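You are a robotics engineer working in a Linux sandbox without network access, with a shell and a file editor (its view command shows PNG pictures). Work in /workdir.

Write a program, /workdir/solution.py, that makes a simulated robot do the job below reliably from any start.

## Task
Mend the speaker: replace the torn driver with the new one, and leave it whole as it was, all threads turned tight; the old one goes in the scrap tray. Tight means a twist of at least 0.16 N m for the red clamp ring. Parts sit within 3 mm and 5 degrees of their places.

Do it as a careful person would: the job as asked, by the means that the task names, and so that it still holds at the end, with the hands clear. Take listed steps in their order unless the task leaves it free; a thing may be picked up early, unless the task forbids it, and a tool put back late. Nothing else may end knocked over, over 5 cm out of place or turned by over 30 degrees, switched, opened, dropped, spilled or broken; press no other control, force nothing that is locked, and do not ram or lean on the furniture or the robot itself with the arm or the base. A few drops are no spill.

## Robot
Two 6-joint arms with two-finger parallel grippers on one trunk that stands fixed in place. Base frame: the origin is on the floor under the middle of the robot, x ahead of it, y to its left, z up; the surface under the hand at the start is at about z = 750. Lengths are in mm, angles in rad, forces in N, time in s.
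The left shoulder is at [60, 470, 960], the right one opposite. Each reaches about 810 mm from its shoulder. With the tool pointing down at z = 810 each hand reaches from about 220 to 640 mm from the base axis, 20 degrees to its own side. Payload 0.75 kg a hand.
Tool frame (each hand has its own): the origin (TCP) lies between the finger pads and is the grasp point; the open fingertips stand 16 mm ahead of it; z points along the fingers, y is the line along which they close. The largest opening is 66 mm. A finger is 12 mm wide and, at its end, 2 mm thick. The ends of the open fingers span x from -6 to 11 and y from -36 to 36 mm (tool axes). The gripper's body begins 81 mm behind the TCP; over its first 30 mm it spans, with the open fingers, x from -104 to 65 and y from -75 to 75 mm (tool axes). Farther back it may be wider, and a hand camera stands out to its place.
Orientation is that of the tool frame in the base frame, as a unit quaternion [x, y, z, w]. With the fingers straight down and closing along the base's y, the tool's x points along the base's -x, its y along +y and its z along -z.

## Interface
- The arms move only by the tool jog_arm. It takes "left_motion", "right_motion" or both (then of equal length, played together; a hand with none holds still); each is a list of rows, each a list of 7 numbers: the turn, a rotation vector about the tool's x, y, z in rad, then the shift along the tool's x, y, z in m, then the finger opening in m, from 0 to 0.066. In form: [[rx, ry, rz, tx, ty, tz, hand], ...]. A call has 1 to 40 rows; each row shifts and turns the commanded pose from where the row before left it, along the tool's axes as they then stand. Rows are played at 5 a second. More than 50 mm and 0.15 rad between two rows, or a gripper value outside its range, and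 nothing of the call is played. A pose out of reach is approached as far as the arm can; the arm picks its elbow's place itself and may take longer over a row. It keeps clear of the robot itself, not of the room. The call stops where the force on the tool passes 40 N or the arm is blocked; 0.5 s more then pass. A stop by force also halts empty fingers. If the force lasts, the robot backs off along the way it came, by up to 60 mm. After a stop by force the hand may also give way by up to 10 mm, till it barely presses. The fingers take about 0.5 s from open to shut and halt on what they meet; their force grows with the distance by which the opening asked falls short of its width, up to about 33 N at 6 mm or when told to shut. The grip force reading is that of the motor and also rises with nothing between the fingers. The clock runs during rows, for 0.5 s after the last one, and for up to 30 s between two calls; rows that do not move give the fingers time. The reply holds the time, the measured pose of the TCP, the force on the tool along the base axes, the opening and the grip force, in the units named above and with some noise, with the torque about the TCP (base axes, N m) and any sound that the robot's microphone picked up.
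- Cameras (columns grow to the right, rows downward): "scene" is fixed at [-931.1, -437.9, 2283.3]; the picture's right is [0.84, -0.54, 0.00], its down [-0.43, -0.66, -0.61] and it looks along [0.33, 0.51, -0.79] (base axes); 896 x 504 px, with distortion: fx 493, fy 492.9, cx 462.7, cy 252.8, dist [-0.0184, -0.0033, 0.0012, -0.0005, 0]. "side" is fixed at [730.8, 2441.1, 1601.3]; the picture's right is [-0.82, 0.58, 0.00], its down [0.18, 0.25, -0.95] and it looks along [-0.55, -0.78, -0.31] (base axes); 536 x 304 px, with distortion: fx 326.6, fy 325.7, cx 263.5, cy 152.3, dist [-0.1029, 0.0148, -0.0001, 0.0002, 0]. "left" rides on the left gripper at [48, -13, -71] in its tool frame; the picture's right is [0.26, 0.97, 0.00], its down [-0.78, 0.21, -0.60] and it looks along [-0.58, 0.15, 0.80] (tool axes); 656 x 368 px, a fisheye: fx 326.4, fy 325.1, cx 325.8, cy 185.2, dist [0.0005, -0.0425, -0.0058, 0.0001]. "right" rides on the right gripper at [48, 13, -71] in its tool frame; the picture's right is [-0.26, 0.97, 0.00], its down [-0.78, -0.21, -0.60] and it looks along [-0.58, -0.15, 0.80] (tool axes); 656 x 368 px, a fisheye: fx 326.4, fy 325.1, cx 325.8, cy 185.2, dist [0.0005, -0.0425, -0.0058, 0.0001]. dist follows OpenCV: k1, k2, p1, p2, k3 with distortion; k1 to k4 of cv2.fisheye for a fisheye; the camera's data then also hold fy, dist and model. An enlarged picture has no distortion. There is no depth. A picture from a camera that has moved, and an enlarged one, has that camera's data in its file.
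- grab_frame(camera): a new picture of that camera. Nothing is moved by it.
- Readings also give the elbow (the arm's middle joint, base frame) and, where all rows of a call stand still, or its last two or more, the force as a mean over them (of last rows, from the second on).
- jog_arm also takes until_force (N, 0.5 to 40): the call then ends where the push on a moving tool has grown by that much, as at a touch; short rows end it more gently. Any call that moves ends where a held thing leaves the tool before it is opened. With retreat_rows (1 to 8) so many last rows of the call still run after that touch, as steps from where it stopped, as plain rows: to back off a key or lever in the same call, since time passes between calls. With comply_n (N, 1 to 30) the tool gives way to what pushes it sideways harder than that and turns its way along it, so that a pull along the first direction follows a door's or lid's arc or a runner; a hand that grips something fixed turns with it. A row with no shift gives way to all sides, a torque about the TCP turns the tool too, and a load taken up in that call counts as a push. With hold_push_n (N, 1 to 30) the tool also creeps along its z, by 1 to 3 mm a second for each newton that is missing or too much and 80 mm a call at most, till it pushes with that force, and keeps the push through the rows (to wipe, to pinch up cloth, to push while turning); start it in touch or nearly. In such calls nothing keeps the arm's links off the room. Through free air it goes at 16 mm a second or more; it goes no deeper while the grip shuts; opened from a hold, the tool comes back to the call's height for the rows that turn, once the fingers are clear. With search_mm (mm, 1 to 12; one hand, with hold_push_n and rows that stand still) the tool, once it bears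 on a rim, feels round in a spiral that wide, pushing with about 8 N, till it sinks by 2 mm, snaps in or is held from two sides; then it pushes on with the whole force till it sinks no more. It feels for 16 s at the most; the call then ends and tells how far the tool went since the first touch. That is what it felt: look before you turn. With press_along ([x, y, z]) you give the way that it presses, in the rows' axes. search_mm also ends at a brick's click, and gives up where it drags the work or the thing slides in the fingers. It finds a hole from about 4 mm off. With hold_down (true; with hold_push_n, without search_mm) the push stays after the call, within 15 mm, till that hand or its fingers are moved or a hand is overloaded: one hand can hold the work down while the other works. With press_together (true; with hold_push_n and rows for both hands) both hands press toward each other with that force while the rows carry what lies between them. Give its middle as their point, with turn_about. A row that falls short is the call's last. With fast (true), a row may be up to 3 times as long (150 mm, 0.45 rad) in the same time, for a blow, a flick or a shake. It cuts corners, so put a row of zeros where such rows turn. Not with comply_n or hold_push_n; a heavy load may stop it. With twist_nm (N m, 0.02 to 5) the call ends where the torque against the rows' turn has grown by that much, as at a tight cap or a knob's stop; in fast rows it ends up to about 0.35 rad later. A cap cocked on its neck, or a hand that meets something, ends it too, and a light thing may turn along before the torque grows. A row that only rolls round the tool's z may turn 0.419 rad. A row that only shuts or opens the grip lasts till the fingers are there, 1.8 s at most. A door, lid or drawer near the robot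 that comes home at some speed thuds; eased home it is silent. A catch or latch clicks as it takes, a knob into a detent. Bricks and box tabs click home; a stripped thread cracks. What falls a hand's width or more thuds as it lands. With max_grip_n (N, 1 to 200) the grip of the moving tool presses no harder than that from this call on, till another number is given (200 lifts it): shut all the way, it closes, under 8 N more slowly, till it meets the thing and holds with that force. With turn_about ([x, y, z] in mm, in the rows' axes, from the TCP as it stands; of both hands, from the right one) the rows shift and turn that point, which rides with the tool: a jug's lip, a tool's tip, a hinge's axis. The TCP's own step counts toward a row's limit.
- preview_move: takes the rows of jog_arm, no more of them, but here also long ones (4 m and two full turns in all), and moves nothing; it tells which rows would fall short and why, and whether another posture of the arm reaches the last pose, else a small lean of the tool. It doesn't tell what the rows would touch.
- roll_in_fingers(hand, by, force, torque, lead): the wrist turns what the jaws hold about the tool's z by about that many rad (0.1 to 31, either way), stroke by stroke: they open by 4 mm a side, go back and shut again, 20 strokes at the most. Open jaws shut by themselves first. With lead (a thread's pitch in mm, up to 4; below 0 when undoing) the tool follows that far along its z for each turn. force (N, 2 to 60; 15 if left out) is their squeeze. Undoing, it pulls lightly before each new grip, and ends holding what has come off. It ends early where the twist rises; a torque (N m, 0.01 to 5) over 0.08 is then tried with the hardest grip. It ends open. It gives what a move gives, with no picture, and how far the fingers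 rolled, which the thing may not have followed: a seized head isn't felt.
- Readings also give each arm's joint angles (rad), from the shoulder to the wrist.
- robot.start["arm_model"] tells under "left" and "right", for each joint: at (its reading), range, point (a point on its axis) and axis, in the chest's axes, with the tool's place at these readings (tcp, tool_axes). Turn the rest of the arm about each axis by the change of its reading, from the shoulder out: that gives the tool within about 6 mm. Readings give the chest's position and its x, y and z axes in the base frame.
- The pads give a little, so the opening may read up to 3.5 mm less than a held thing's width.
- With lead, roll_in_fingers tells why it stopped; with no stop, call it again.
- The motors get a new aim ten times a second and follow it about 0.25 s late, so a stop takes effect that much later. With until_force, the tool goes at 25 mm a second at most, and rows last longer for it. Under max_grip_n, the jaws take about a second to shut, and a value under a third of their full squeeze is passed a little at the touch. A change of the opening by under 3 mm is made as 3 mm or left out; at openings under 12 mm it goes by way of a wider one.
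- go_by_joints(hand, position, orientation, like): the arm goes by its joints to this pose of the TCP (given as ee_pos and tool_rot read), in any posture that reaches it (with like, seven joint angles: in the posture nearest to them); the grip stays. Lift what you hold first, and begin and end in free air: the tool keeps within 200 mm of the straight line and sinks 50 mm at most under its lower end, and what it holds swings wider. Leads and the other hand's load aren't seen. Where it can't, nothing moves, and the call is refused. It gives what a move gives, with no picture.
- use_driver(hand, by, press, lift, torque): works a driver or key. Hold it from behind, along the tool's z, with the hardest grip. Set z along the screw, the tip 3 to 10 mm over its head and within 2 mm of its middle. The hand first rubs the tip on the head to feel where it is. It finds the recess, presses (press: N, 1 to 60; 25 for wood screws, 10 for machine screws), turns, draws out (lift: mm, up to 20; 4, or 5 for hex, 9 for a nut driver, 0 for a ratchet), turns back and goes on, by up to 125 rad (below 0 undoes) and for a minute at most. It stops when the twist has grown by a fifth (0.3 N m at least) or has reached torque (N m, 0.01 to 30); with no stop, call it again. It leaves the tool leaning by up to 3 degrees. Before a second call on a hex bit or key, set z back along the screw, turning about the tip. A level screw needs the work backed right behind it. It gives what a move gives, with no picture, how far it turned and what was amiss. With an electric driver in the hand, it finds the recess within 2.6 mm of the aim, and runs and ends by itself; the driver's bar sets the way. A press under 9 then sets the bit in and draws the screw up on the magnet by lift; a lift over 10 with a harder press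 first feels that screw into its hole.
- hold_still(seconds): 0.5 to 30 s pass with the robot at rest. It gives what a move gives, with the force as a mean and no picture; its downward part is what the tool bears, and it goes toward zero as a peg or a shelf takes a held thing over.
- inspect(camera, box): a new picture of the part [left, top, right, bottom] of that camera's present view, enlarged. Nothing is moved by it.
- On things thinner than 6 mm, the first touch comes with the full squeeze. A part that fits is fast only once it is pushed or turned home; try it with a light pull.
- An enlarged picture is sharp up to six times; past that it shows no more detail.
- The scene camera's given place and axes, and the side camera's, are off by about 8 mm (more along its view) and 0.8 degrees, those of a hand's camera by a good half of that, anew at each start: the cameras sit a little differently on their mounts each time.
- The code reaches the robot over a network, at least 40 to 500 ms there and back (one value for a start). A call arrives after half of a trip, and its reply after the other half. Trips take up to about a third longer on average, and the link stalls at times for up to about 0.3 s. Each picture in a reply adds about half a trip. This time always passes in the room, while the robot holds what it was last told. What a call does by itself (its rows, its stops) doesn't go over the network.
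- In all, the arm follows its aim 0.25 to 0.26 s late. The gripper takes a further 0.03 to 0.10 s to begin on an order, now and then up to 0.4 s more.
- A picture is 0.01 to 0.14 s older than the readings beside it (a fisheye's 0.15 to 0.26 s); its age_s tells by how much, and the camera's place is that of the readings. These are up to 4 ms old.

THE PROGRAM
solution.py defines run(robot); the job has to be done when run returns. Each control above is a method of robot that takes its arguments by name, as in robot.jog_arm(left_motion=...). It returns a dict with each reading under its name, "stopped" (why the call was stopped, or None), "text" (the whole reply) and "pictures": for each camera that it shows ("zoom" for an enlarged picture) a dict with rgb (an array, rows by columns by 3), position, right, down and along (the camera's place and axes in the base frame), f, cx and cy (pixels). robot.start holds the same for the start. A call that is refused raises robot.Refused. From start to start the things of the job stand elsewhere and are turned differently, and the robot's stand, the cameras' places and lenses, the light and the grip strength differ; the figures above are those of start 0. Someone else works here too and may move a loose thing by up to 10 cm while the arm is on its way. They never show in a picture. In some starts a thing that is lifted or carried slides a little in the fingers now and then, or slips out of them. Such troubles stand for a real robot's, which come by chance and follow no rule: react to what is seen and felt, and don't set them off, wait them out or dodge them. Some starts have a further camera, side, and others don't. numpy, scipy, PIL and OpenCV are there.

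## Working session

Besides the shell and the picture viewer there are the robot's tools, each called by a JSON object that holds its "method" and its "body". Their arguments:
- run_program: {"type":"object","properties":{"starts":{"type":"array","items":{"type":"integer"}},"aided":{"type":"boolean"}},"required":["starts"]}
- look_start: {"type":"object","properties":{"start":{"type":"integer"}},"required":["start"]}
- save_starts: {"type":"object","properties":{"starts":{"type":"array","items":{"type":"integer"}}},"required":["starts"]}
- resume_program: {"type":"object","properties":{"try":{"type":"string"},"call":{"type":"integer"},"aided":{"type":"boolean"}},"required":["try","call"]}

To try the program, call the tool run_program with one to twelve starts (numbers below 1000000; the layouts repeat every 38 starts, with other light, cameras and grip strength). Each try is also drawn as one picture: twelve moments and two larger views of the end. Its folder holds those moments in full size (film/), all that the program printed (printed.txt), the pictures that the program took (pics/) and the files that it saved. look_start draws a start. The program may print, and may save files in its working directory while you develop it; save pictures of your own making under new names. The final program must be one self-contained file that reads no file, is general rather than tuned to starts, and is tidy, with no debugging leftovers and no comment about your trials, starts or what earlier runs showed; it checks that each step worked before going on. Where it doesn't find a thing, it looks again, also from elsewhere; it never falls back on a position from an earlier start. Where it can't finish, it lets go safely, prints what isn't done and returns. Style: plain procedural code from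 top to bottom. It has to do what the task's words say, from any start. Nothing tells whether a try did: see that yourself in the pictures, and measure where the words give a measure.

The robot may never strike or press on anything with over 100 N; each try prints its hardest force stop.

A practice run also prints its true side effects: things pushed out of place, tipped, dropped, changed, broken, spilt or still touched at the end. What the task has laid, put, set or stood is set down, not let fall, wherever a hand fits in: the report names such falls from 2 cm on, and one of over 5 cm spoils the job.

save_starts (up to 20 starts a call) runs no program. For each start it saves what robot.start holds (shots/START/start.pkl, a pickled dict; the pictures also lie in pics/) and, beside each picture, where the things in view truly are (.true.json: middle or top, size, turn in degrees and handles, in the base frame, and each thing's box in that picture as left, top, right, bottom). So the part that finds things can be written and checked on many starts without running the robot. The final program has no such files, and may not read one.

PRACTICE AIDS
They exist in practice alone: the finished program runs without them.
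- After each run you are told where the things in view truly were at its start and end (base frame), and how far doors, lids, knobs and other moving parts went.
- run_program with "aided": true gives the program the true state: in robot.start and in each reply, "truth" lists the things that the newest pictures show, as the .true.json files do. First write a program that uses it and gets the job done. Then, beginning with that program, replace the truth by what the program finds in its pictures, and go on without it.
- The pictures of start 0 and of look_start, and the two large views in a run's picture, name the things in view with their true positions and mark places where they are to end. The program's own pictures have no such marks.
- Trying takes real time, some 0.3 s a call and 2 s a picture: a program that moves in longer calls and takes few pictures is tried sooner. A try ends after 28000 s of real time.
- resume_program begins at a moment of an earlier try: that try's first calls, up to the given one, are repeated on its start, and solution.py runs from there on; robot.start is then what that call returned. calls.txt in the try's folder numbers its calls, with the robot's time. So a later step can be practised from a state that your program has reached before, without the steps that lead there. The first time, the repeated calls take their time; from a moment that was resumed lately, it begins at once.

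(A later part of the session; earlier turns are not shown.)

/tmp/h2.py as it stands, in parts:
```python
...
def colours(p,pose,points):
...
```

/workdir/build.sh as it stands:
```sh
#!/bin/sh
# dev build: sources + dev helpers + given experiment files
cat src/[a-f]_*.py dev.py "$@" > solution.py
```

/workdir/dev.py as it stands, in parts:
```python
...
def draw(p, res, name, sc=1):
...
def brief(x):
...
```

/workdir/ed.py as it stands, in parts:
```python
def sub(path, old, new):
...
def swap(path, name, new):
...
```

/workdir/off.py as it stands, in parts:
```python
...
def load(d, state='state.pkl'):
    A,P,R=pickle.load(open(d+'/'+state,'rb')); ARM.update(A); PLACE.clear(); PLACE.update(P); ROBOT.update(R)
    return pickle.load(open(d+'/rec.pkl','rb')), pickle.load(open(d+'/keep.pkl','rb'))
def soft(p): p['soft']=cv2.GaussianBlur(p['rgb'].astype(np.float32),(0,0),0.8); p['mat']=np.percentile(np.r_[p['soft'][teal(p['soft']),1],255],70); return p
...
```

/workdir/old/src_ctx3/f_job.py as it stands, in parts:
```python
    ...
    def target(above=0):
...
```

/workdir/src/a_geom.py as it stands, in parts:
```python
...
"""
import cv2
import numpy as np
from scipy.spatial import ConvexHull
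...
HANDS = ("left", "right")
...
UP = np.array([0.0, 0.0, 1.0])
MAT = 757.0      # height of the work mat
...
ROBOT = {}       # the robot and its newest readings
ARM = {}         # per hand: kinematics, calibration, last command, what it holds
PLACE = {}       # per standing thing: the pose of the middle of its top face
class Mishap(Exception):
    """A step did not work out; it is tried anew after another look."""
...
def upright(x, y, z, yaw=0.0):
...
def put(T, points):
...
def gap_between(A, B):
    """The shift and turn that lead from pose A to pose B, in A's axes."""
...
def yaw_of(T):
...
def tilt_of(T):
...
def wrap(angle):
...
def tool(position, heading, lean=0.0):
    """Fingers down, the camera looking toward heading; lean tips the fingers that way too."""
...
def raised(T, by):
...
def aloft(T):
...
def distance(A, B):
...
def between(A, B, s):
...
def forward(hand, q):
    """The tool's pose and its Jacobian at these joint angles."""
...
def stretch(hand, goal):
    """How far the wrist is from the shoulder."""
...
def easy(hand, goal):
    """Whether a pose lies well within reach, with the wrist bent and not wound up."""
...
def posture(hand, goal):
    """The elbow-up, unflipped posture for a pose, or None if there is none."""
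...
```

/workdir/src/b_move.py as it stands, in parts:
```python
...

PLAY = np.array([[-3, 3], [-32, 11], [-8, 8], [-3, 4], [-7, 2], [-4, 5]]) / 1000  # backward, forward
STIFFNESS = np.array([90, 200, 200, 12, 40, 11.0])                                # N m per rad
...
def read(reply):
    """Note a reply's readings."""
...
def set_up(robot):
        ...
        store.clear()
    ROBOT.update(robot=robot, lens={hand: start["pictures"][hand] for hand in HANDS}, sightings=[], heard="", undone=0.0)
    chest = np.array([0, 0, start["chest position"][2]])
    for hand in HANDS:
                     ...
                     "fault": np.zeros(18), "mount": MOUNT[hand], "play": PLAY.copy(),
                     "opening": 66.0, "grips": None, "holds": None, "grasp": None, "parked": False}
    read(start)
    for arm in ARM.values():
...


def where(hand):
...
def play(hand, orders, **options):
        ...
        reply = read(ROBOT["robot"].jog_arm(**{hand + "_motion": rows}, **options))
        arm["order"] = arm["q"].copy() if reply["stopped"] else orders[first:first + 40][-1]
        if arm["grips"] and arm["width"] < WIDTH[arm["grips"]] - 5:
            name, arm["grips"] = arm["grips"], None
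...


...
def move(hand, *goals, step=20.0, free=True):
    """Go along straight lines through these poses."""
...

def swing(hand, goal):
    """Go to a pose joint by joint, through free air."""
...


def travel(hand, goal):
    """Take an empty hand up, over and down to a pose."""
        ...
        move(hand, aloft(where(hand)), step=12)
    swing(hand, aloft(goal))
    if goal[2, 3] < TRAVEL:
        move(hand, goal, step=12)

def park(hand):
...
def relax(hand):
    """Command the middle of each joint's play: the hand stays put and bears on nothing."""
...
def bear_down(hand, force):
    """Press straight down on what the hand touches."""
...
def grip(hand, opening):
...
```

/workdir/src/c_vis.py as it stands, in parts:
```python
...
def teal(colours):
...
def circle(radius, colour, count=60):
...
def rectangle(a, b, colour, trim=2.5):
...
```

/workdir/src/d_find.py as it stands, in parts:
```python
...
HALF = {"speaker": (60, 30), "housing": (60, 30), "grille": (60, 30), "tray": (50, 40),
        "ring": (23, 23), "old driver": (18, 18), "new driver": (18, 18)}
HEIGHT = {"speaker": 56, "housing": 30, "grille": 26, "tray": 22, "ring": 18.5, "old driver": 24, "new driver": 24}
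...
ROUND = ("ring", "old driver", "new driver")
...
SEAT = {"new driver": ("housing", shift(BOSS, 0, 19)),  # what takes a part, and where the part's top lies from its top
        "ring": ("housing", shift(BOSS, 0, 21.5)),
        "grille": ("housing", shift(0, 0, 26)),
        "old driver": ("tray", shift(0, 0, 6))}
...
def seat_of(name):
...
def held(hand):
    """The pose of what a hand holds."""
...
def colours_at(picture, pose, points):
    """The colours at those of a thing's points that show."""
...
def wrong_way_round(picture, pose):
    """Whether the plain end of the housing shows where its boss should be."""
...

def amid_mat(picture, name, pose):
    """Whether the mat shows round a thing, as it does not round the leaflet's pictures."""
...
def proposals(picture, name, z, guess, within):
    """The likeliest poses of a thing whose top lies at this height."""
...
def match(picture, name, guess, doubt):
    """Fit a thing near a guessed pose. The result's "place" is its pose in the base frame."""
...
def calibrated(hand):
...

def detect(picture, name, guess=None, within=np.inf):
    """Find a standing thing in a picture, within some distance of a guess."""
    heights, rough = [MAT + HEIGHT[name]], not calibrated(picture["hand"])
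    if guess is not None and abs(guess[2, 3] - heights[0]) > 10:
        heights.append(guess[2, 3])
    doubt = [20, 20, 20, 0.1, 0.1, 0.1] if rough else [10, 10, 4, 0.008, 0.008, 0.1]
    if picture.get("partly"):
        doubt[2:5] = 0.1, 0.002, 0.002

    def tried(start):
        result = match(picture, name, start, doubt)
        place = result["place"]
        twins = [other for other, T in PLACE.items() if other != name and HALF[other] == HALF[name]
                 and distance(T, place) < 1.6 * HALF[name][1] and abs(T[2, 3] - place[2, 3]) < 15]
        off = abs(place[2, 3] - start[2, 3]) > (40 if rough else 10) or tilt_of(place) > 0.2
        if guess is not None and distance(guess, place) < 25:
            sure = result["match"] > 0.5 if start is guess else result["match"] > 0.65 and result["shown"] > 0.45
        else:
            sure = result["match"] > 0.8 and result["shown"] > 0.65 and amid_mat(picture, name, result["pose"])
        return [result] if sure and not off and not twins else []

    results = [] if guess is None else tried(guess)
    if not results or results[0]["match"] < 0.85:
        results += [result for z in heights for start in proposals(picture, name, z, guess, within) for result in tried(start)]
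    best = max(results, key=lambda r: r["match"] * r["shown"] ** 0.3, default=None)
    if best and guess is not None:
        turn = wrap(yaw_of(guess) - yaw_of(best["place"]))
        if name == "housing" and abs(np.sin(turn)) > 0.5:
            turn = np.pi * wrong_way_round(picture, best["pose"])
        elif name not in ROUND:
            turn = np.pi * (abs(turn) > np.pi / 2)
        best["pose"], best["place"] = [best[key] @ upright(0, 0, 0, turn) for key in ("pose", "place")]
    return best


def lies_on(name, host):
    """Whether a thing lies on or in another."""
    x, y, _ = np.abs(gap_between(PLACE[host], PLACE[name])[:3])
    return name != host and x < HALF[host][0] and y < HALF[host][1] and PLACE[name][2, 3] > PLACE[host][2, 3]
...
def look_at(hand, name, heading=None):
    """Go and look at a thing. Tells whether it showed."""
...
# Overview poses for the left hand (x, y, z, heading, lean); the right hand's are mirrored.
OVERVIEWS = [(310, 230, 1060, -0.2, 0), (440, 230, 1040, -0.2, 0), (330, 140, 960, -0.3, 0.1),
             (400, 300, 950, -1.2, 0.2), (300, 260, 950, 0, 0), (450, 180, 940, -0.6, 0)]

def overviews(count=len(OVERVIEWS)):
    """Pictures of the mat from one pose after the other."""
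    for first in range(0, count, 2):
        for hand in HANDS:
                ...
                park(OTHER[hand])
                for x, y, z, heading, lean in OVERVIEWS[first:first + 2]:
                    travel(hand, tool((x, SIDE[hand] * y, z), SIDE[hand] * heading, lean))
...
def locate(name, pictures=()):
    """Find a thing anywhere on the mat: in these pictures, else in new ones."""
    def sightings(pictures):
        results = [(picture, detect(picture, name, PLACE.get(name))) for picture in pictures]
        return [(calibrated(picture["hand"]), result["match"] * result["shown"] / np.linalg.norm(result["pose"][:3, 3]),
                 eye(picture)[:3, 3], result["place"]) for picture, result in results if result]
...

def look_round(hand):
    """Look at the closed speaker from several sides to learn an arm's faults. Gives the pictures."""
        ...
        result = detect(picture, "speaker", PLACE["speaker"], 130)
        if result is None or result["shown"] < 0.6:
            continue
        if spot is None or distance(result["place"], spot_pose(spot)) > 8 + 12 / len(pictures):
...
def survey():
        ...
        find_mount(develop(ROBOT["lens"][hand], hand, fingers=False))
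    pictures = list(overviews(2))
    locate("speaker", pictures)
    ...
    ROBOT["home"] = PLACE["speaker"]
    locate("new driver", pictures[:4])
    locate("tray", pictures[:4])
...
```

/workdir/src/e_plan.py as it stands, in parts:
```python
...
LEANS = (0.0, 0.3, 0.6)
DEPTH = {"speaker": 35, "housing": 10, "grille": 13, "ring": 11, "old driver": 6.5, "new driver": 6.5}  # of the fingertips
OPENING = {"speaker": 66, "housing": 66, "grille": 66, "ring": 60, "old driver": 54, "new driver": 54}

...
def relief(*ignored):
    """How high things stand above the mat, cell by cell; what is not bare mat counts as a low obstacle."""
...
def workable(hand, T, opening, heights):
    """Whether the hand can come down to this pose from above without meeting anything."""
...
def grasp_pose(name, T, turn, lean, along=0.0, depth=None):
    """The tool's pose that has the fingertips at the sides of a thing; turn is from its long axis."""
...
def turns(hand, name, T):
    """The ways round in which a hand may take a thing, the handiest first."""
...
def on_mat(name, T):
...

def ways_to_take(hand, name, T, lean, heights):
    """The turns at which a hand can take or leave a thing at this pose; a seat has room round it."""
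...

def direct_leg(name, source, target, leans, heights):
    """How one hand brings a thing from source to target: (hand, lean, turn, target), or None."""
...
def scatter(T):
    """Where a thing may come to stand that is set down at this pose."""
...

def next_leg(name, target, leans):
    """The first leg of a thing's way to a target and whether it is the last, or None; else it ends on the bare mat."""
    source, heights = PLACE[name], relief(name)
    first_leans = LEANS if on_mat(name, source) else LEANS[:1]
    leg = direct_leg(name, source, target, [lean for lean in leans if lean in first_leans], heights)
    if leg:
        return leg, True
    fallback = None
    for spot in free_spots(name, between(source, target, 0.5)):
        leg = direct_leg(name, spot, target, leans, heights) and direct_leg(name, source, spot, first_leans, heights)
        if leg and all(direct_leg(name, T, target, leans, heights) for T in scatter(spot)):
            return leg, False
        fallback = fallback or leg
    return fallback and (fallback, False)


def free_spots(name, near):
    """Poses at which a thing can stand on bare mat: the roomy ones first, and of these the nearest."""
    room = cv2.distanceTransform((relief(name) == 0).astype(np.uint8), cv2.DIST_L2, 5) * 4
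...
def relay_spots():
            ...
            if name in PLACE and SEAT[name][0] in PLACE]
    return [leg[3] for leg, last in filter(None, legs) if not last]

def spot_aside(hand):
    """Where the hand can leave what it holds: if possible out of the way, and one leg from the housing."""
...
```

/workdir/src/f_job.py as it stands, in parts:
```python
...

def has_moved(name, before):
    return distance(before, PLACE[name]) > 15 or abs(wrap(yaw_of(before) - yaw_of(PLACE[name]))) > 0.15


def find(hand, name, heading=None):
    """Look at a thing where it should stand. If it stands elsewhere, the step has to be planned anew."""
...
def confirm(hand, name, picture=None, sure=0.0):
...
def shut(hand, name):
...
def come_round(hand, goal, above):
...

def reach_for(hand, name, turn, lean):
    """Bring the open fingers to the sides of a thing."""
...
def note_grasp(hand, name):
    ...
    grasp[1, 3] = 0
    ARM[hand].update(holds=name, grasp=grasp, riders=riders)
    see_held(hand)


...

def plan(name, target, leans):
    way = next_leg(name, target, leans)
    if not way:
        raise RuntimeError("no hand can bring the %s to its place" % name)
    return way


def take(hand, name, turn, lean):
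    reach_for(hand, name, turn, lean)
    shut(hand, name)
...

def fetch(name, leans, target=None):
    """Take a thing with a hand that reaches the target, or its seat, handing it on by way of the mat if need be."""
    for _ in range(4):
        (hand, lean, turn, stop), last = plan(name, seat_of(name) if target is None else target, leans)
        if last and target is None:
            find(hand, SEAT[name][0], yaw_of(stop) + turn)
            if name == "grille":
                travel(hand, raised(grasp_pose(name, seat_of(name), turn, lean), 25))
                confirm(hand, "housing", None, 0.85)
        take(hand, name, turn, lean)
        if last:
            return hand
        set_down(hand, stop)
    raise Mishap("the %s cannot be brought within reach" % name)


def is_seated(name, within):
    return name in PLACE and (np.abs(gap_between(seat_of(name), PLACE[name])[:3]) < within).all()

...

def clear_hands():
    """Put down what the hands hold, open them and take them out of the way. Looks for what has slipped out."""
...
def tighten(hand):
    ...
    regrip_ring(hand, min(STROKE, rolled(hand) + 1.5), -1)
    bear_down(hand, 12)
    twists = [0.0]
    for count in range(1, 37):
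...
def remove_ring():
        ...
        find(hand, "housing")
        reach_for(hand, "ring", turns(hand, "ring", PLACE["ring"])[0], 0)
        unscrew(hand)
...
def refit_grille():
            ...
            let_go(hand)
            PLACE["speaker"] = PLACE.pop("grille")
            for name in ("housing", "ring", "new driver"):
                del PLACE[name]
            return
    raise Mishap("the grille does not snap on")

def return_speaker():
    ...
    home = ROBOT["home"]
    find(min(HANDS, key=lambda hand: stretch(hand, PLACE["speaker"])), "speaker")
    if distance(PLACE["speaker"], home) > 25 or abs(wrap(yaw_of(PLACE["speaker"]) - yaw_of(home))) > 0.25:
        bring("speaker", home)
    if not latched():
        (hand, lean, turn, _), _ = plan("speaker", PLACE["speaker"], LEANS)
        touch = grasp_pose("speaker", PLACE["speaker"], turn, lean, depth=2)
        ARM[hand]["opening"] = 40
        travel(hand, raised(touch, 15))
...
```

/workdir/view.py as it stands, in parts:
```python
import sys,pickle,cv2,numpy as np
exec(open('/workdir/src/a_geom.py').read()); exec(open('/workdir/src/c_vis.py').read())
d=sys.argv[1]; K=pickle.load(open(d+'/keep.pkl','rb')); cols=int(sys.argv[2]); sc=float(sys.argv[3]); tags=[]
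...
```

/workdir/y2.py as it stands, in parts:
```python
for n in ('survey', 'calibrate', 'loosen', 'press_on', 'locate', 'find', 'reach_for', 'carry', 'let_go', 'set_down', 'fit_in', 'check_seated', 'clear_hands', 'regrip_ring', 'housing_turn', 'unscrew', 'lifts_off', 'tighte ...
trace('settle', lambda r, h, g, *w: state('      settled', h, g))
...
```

```bash
cd /workdir && cat > /tmp/e.py <<'E'
exec(open('/workdir/ed.py').read())
B='b_move.py'
sub(B,'[[-3, 3], [-32, 11], [-8, 8], [-3, 4], [-7, 2], [-4, 5]]) / 1000','[[-2, 3], [-46, -3], [-14, 3], [-4, 4], [-8, 3], [-4, 4]]) / 1000')
sub(B,'''        arm["order"] = arm["q"].copy() if reply["stopped"] else orders[first:first + 40][-1]
''','''        arm["order"] = orders[first:first + 40][-1]
        if reply["stopped"]:
            arm.update(order=arm["q"].copy(), anchored=False)
''')
sub(B,'"grasp": None, "parked": False}','"grasp": None,\n                     "parked": False, "anchored": False}')
sub(B,'''def swing(hand, goal):''','''def anchor(hand):
    """Rows are steps from the robot's commanded pose; after the start or a stop, set that to a known one."""
    arm = ARM[hand]
    order = arm["q"] + PLAY.mean(1)
    T = forward(hand, order)[0]
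    try:
        read(ROBOT["robot"].go_by_joints(hand=hand, position=T[:3, 3].tolist(),
                                         orientation=Rotation.from_matrix(T[:3, :3]).as_quat().tolist(),
                                         like=list(ROBOT["reply"][hand + "_joint angles"])))
    except ROBOT["robot"].Refused:
        return
    arm.update(order=order, play=PLAY.copy(), anchored=True)


def swing(hand, goal):''')
sub(B,'''    swing(hand, aloft(goal))
''','''    if not ARM[hand]["anchored"]:
        anchor(hand)
    swing(hand, aloft(goal))
''')
D='d_find.py'
swap(D,'amid_mat','''
def genuine(picture, name, pose):
    """Whether a box's top is even and the mat shows round it, unlike the leaflet and its pictures."""
    if name in ROUND:
        return True
    a, b = HALF[name]
    around = rectangle(a + 25, b + 25, UP)[:, :3] - HEIGHT[name] * UP
    patch = np.vstack([circle(radius, UP, 17)[:, :3] for radius in (3, 5.5, 8)])
    patches = [colours_at(picture, pose, patch + [x, y, 0]) for x in (-42, -14, 14, 42) for y in (-14, 14)]
    greys = [colours[:, 1].mean() for colours in patches if len(colours) > 40] or [1]
    even = name in ("housing", "tray") or min(greys) > 0.55 * max(greys)
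    return even and teal(colours_at(picture, pose, around)).sum() > 0.2 * len(around)
''')
swap(D,'detect','''
def detect(picture, name, guess=None, within=np.inf):
    """Find a standing thing in a picture, within some distance of a guess."""
    rough = not calibrated(picture["hand"])
    doubt = [20, 20, 20, 0.1, 0.1, 0.1] if rough else [10, 10, 4, 0.008, 0.008, 0.1]
    if picture.get("partly"):
        doubt[2:5] = 0.1, 0.002, 0.002
    if name in ROBOT["fallen"]:
        doubt[2:5] = 10, 0.15, 0.15
    heights = [MAT + HEIGHT[name]]
    for z in [] if guess is None else [guess[2, 3]] + [heights[0] + up for up in (16, 32, 48) if name in ROBOT["fallen"]]:
        heights += [z] if np.abs(z - np.array(heights)).min() > 8 else []

    def tried(start):
        result = match(picture, name, start, doubt)
        place = result["place"]
        twins = [other for other, T in PLACE.items() if other != name and HALF[other] == HALF[name]
                 and distance(T, place) < 1.6 * HALF[name][1] and abs(T[2, 3] - place[2, 3]) < 15]
        off = abs(place[2, 3] - start[2, 3]) > (40 if rough else 12) or tilt_of(place) > 0.2 + 2 * doubt[3] * (not rough)
        if guess is not None and distance(guess, place) < 25:
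            sure = result["match"] > 0.5 if start is guess else result["match"] > 0.65 and result["shown"] > 0.45
        else:
            sure = result["match"] > 0.8 and result["shown"] > 0.65 and genuine(picture, name, result["pose"])
        return [result] if sure and not off and not twins else []

    results = [] if guess is None else tried(guess)
    if not results or results[0]["match"] < 0.85:
        results += [result for z in heights for start in proposals(picture, name, z, guess, within) for result in tried(start)]
    best = max(results, key=lambda r: r["match"] * r["shown"] ** 0.3, default=None)
    if best and guess is not None:
        turn = wrap(yaw_of(guess) - yaw_of(best["place"]))
        if name == "housing" and abs(np.sin(turn)) > 0.5:
            turn = np.pi * wrong_way_round(picture, best["pose"])
        elif name not in ROUND:
            turn = np.pi * (abs(turn) > np.pi / 2)
        best["pose"], best["place"] = [best[key] @ upright(0, 0, 0, turn) for key in ("pose", "place")]
    return best
''')
sub(B,'sightings=[], heard="", undone=0.0)','sightings=[],\n                 heard="", undone=0.0, fallen=set())')
sub(D,'''        if result is None or result["shown"] < 0.6:
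''','''        if result is None or result["match"] < 0.8 or result["shown"] < 0.6:
''')
sub(D,'''def look_round(hand):''','''def nearest_hand(name):
    return min(HANDS, key=lambda hand: stretch(hand, PLACE[name]))


def look_for(name):
    """Find a thing that may have moved: near its last place, else anywhere."""
    if not look_at(nearest_hand(name), name):
        locate(name)
        look_at(nearest_hand(name), name)


def look_round(hand):''')
P='e_plan.py'
sub(P,'''OPENING = {''','''ALONG = {"speaker": (0, -14, 14), "housing": (0, -14, 14), "grille": (0, -20, 20, -36, 36)}  # where a box may be taken
OPENING = {''')
swap(P,'ways_to_take','''
def ways_to_take(hand, name, T, lean, along, heights):
    """The turns at which a hand can take or leave a thing at this pose; a seat has room round it."""
    return [turn for turn in turns(hand, name, T)
            if workable(hand, grasp_pose(name, T, turn, lean, along), OPENING[name], heights * on_mat(name, T))]
''')
swap(P,'direct_leg','''
def direct_leg(name, source, target, leans, heights, alongs=(0,)):
    """How one hand brings a thing from source to target: (hand, (turn, lean, along), target), or None."""
    hands = sorted(HANDS, key=lambda hand: stretch(hand, tool(target[:3, 3], 0)))
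    for along, lean, hand in product(alongs, leans, hands):
        ends = ways_to_take(hand, name, target, lean, along, heights)
        for turn in ways_to_take(hand, name, source, lean, along, heights) if ends else ():
            if name in ROUND:
                return hand, (turn, lean, along), target @ upright(0, 0, 0, ends[0] - turn)
            if turn in ends:
                return hand, (turn, lean, along), target
    return None
''')
sub('a_geom.py','import cv2\n','from itertools import product\n\nimport cv2\n')
swap(P,'next_leg','''
def next_leg(name, target, leans):
    """The first leg of a thing's way to a target and whether it is the last, or None; else it ends on the bare mat."""
    source, heights, alongs = PLACE[name], relief(name), ALONG.get(name, (0,))
    first_leans = LEANS if on_mat(name, source) else LEANS[:1]
    leg = direct_leg(name, source, target, [lean for lean in leans if lean in first_leans], heights, alongs[:3])
    if leg:
        return leg, True
    if not direct_leg(name, source, source, first_leans, heights, alongs):
        return None
    fallback = None
    for spot in free_spots(name, between(source, target, 0.5)):
        leg = direct_leg(name, spot, target, leans, heights) and direct_leg(name, source, spot, first_leans, heights, alongs)
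        if leg and all(direct_leg(name, T, target, leans, heights) for T in scatter(spot)):
            return leg, False
        fallback = fallback or leg
    return fallback and (fallback, False)
''')
sub(P,'return [leg[3] for leg','return [leg[2] for leg')
F='f_job.py'
swap(F,'has_moved','''
def has_moved(name, before):
    gap = gap_between(before, PLACE[name])
    return np.linalg.norm(gap[:3]) > 15 or abs(gap[5]) > 0.15
''')
swap(F,'reach_for','''
def reach_for(hand, name, way):
    """Bring the open fingers to the sides of a thing."""
    def goal():
        return grasp_pose(name, PLACE[name], *way)

    ARM[hand]["opening"] = OPENING[name]
    find(hand, name, yaw_of(PLACE[name]) + way[0])
    travel(hand, raised(goal(), DEPTH[name] + 25))
    confirm(hand, name, None, 0.7 if name in ROUND else 0.85)
    come_round(hand, goal(), DEPTH[name] + 9)
''')
swap(F,'plan','''
def plan(name, target, leans):
    way = next_leg(name, target, leans)
    if not way:
        for other in [other for other, T in PLACE.items() if other == name or on_mat(other, T)]:
            look_for(other)
        raise Mishap("no hand can bring the %s to its place" % name)
    return way
''')
swap(F,'take','')
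swap(F,'fetch','''
def fetch(name, leans, target=None):
    """Take a thing with a hand that reaches the target, or its seat, handing it on by way of the mat if need be."""
    for _ in range(4):
        (hand, way, stop), last = plan(name, seat_of(name) if target is None else target, leans)
        if last and target is None:
            find(hand, SEAT[name][0], yaw_of(stop) + way[0])
            if name == "grille":
                travel(hand, raised(grasp_pose(name, seat_of(name), *way), 25))
                confirm(hand, "housing", None, 0.85)
        reach_for(hand, name, way)
        shut(hand, name)
        note_grasp(hand, name)
        if last:
            return hand
        set_down(hand, stop)
    raise Mishap("the %s cannot be brought within reach" % name)
''')
s=open('/workdir/src/f_job.py').read()
s=s.replace('reach_for(hand, "ring", turns(hand, "ring", PLACE["ring"])[0], 0)','reach_for(hand, "ring", (turns(hand, "ring", PLACE["ring"])[0], 0))')
open('/workdir/src/f_job.py','w').write(s)
sub(F,'''        (hand, lean, turn, _), _ = plan("speaker", PLACE["speaker"], LEANS)
        touch = grasp_pose("speaker", PLACE["speaker"], turn, lean, depth=2)
''','''        (hand, way, _), _ = plan("speaker", PLACE["speaker"], LEANS)
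        touch = grasp_pose("speaker", PLACE["speaker"], *way, depth=2)
''')
sub(F,'''    find(min(HANDS, key=lambda hand: stretch(hand, PLACE["speaker"])), "speaker")
''','''    look_for("speaker")
''')
sub(F,'''    ARM[hand].update(holds=name, grasp=grasp, riders=riders)
''','''    ARM[hand].update(holds=name, grasp=grasp, riders=riders)
    ROBOT["fallen"].discard(name)
''')
swap(F,'clear_hands','''
def take_stock(name):
    """See where a thing that slipped out has landed, and whether the housing has stayed put."""
    ROBOT["fallen"].add(name)
    look_for(name)
    if name == "grille" and is_seated(name, (10, 10, 14)):
        note_closed()
    elif "housing" in PLACE and name not in ("housing", "grille"):
        place = PLACE.pop(name)
        look_for("housing")
        PLACE[name] = place
    if name in PLACE and on_mat(name, PLACE[name]):
        ROBOT["fallen"].discard(name)


def note_closed():
    PLACE["speaker"] = PLACE.pop("grille")
    for name in ("housing", "ring", "old driver", "new driver"):
        if name in PLACE and distance(PLACE[name], PLACE["speaker"]) < 35:
            del PLACE[name]


def clear_hands():
    """Put down what the hands hold, open them and take them out of the way. Looks for what has slipped out."""
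    lost = []
    for hand in sorted(HANDS, key=lambda hand: -where(hand)[2, 3]):
        arm = ARM[hand]
        name = arm["holds"]
        if name and not arm["grips"]:
            lost.append(name)
            note_release(hand, upright(*held(hand)[:2, 3], MAT + HEIGHT[name], yaw_of(held(hand))))
        if not arm["holds"] and not arm["parked"]:
            arm["grips"] = None
            relax(hand)
            if arm["width"] > 25:
                grip(hand, min(66, arm["width"] + 18))
            move(hand, aloft(where(hand)), step=8, free=False)
            arm["opening"] = 66
            park(hand)
    for hand in HANDS:
        if ARM[hand]["holds"]:
            set_down(hand, spot_aside(hand))
            park(hand)
    for name in lost:
        take_stock(name)
''')
sub(F,'''            PLACE["speaker"] = PLACE.pop("grille")
            for name in ("housing", "ring", "new driver"):
                del PLACE[name]
            return
''','''            return note_closed()
''')
sub(F,'''    bear_down(hand, 12)
    twists''','''    bear_down(hand, 15)
    twists''')
E
python3 /tmp/e.py && sed -i "s/'survey', 'calibrate',/'survey', 'anchor', 'take_stock', 'look_for', 'calibrate',/" y2.py && sed -i "s/ARM.update(A); PLACE.clear(); PLACE.update(P); ROBOT.update(R)/ARM.update(A); PLACE.clear(); PLACE.update(P); ROBOT.update(R); ROBOT.setdefault('fallen',set())/" off.py && cat > /tmp/t.py <<'E'
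exec(open('/workdir/off.py').read())
for run in ['029_start%d'%i for i in range(1,9)]+['028_start0']:
    rec,K=load('runs/'+run); ROBOT['sightings']=[]; PLACE.clear()
    for h in HANDS: ARM[h]['fault']=np.zeros(18)
    out=[]
    for p in K[:4]+(K[4:8] if run[-1]=='7' else []):
        r=detect(soft(p),'speaker'); t=K[3]['truth'].get('grey speaker grille')
        out.append('-' if r is None else '%.2f/%.2f d%.0f'%(r['match'],r['shown'],np.linalg.norm(r['place'][:2,3]-t['centre'][:2])))
    print(run,out)
rec,K=load('runs/029_start8'); print(brief(next_leg('grille',seat_of('grille'),LEANS[:1])))
E
timeout 500 python3 /tmp/t.py
```

```text
029_start1 ['-', '0.96/0.94 d11', '-', '0.84/0.96 d40']
029_start2 ['1.00/1.00 d19', '1.00/0.92 d16', '-', '0.98/1.00 d16']
029_start3 ['-', '1.00/1.00 d11', '-', '1.00/1.00 d14']
029_start4 ['1.00/0.72 d9', '-', '1.00/0.86 d13', '0.82/0.68 d247']
029_start5 ['-', '1.00/0.90 d9', '-', '1.00/0.78 d12']
029_start6 ['0.81/0.72 d17', '-', '-', '-']
029_start7 ['-', '0.90/0.71 d16', '-', '-', '-', '-', '-', '-']
029_start8 ['-', '0.87/0.93 d14', '-', '1.00/0.92 d21']
028_start0 ['1.00/0.93 d5', '-', '0.94/1.00 d20', '-']
((right,(3.14,0.60,36),[514.0 -124.0 783.0 y-89]),False)
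```

```bash
cd /workdir && cat > /tmp/t.py <<'E'
exec(open('/workdir/off.py').read())
rec,K=load('runs/029_start4'); ROBOT['sightings']=[]; PLACE.clear()
for h in HANDS: ARM[h]['fault']=np.zeros(18)
p=K[3]; r=detect(soft(p),'speaker'); print(brief(r['place']),tilt_of(r['place'])); draw(p,r,'/tmp/m.png',1.5)
E
timeout 500 python3 /tmp/t.py
```

```text
[586.8 -130.1 794.9 y-86] 0.16368229520262179
```

View /tmp/m.png

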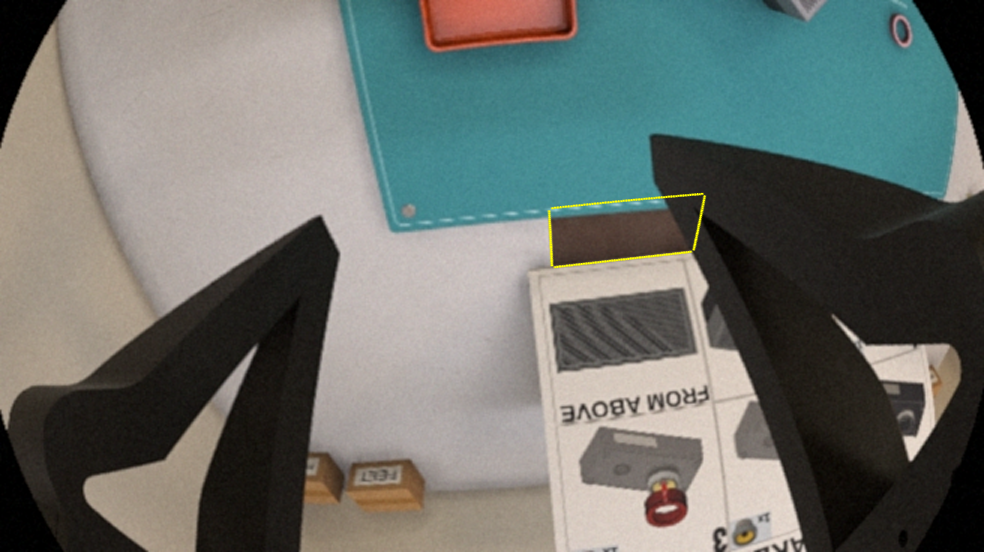

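```bash
cd /workdir && cat > /tmp/e.py <<'E'
exec(open('/workdir/ed.py').read())
D='d_find.py'
sub(D,'''    even = name in ("housing", "tray") or min(greys) > 0.55 * max(greys)
''','''    even = name in ("housing", "tray") or min(greys) > 0.55 * max(*greys, 0.9 * picture["mat"])
''')
sub(D,'is even and the mat','is even and light, and the mat') if False else None
sub(D,'''            sure = result["match"] > 0.8 and result["shown"] > 0.65 and genuine''','''            sure = result["match"] > (0.8 if name in ROUND else 0.85) and result["shown"] > 0.65
            sure = sure and genuine''')
sub(D,'result["match"] * result["shown"] / np','result["match"] ** 4 * result["shown"] / np')
sub(D,'''OVERVIEWS = [(310, 230, 1060, -0.2, 0), (440, 230, 1040, -0.2, 0), (330, 140, 960, -0.3, 0.1),
             (400, 300, 950, -1.2, 0.2), (300, 260, 950, 0, 0), (450, 180, 940, -0.6, 0)]''','''OVERVIEWS = [(295, 200, 1050, -0.3, 0), (365, 180, 1040, -0.3, 0), (435, 190, 1020, -0.3, 0),
             (330, 100, 960, -0.3, 0.1), (400, 300, 950, -1.2, 0.2), (300, 280, 950, 0, 0),
             (440, 130, 940, -0.6, 0), (460, 300, 940, 0, 0), (380, 240, 940, 0.3, 0)]''')
sub(D,'range(0, count, 2)','range(0, count, 3)')
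sub(D,'first:first + 2]','first:first + 3]')
sub(D,'overviews(2)','overviews(3)')
s=open('/workdir/src/d_find.py').read().replace('pictures[:4]','pictures[:6]'); open('/workdir/src/d_find.py','w').write(s)
E
python3 /tmp/e.py; cat > /tmp/t.py <<'E'
exec(open('/workdir/off.py').read())
for run in ['029_start%d'%i for i in range(1,9)]+['028_start0']:
    rec,K=load('runs/'+run); ROBOT['sightings']=[]; PLACE.clear()
    for h in HANDS: ARM[h]['fault']=np.zeros(18)
    out=[]
    for p in K[:6]:
        r=detect(soft(p),'speaker'); t=K[3]['truth'].get('grey speaker grille')
        out.append('-' if r is None else '%.2f/%.2f d%.0f'%(r['match'],r['shown'],np.linalg.norm(r['place'][:2,3]-t['centre'][:2])))
    print(run,out)
for o in OVERVIEWS:
    T=tool(o[:3],o[3],o[4]); print(o,round(stretch('left',T)),easy('left',T),posture('left',T) is not None)
E
timeout 500 python3 /tmp/t.py; ./build.sh y2.py
```

```text
029_start1 ['-', '0.96/0.94 d11', '-', '-', '1.00/1.00 d15', '1.00/1.00 d11']
029_start2 ['1.00/1.00 d19', '1.00/0.92 d16', '-', '0.98/1.00 d16', '0.99/1.00 d8', '0.97/1.00 d7']
029_start3 ['-', '1.00/1.00 d11', '-', '1.00/1.00 d14', '0.99/1.00 d11', '0.98/0.95 d10']
029_start4 ['1.00/0.72 d9', '-', '1.00/0.86 d13', '-', '1.00/1.00 d4', '0.97/0.96 d2']
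029_start5 ['-', '1.00/0.90 d9', '-', '1.00/0.78 d12', '1.00/1.00 d8', '1.00/1.00 d3']
029_start6 ['-', '-', '-', '-', '1.00/1.00 d4', '1.00/0.99 d2']
029_start7 ['-', '0.90/0.71 d16', '-', '-', '-', '-']
029_start8 ['-', '0.87/0.93 d14', '-', '1.00/0.92 d21', '0.99/1.00 d8', '1.00/1.00 d10']
028_start0 ['1.00/0.93 d5', '-', '0.94/1.00 d20', '-', '0.98/1.00 d12', '-']
(295, 200, 1050, -0.3, 0) 461 True True
(365, 180, 1040, -0.3, 0) 505 True True
(435, 190, 1020, -0.3, 0) 535 True True
(330, 100, 960, -0.3, 0.1) 485 True True
(400, 300, 950, -1.2, 0.2) 398 True True
(300, 280, 950, 0, 0) 360 True True
(440, 130, 940, -0.6, 0) 541 True True
(460, 300, 940, 0, 0) 470 True True
(380, 240, 940, 0.3, 0) 433 True True
```

```bash
cd /workdir && ls && wc -l src/*.py && cat build.sh && cat y2.py && cat st.py && cat lg.sh && ls runs | tail -20
```

```text
base.py
build.sh
cam.py
dev.py
dtest.py
e1.py
e2.py
e3.py
ed.py
fit1.py
fit2.py
fit3.py
fit4.py
fit5.py
fit6.py
kin.py
last.sh
leads.py
lg.sh
mont.py
off.py
old
pics
plan_test.py
runs
shots
solution.py
src
st.py
start0
tmp
view.py
vis.py
x1.py
x2.py
x3.py
x4.py
x5.py
x6.py
x7.py
x_common.py
y1.py
y2.py
y3.py
y4.py
y5.py
y6.py
y7.py
  190 src/a_geom.py
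  252 src/b_move.py
  228 src/c_vis.py
  359 src/d_find.py
  204 src/e_plan.py
  534 src/f_job.py
 1767 total
#!/bin/sh
# dev build: sources + dev helpers + given experiment files
cat src/[a-f]_*.py dev.py "$@" > solution.py
for n in ('survey', 'anchor', 'take_stock', 'look_for', 'calibrate', 'loosen', 'press_on', 'locate', 'find', 'reach_for', 'carry', 'let_go', 'set_down', 'fit_in', 'check_seated', 'clear_hands', 'regrip_ring', 'housing_turn', 'unscrew', 'lifts_off', 'tighten', 'screw_on', 'bring', 'pull_grille', 'remove_grille', 'remove_ring', 'scrap_old_driver', 'insert_new_driver', 'refit_ring', 'refit_grille', 'return_speaker', 'next_leg', 'spot_aside', 'work_spot', 'thread_through'): nest(n)
trace('settle', lambda r, h, g, *w: state('      settled', h, g))
trace('grip', lambda r, h, o: state('      grip %d' % o, h))
trace('bear_down', lambda r, h, f: state('      bear %d' % f, h))
trace('roll', lambda r, h, a, *x, **k: state('      roll %.2f q %.3f tw %.2f' % (a, rolled(h), twist(h)), h))
trace('move', lambda r, h, *g, **k: state('      moved', h, g[-1]))
trace('see_held', lambda r, h, *a: say('      see_held', r, ARM[h]['grasp'][:3, 3], 'tilt %.1f' % np.degrees(tilt_of(held(h))), brief(held(h)), truth(TRUE_NAME[ARM[h]['holds']])))
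trace('attempt', lambda r, *a: checkpoint())
trace('thread_through', lambda r, h, g, d: state('      through', h, g))
import builtins
def print(*a): say('PRINT', *a); builtins.print('#%d' % ROBOT.get('calls', 0), *a)
_run = run
run = wrap_run(_run)
import sys,re,glob
# one-line summary of runs: st.py 028
for d in sorted(glob.glob('/workdir/runs/%s_*'%sys.argv[1])):
    try: L=open(d+'/log.txt').read().split('\n')
    except FileNotFoundError: print(d,'no log'); continue
    t='\n'.join(L)
    fits=[]; cur=None
    for l in L:
        m=re.search(r'> fit_in (\w+) ([\d.]+)',l)
        if m: fits.append([{'15':'drv','15.50':'ring','8':'gr'}.get(m[2],m[2]),0])
        if '> thread_through' in l and fits: fits[-1][1]+=1
    tw=re.findall(r'tw ([\d.]+).*\n#\d+ <+ tighten = (\w+)',t)
    grip=re.findall(r'grip 0 .* ([\d.]+)$',t,re.M)
    print(d.split('/')[-1], ' '.join('%s:%d'%tuple(f) for f in fits), 'tight',[a+b[0] for a,b in tw], 'snap' if 'snap' in t else '-', 'grip',grip[:1], 'noheld',t.count('see_held False'), 'nodet',len(re.findall(r'detect .* None',t)))
#!/bin/sh
# lg.sh RUN_start FROM TO [filter-out]: log between two call numbers
awk -v a=$2 -v b=$3 '{ if (match($0,/^ *#[0-9]+/)) { s=substr($0,RSTART,RLENGTH); gsub(/[ #]/,"",s); c=s+0 } if (c>=a && c<=b) print }' runs/$1/log.txt | grep -vE "${4:-^$}" | sed -E "s/ lead \[/ L[/; s/\{'name': '[a-z ]*', //; s/'size': [^]]*\], //; s/  +/ /g; s/([0-9]\.[0-9]{2})[0-9]+/\1/g" | cut -c1-${W:-170}
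023_start22
024_start22
025_start22
026_start22
027_start22
028_start0
028_start1
028_start2
028_start3
028_start4
028_start5
029_start1
029_start2
029_start3
029_start4
029_start5
029_start6
029_start7
029_start8
030_start2
```

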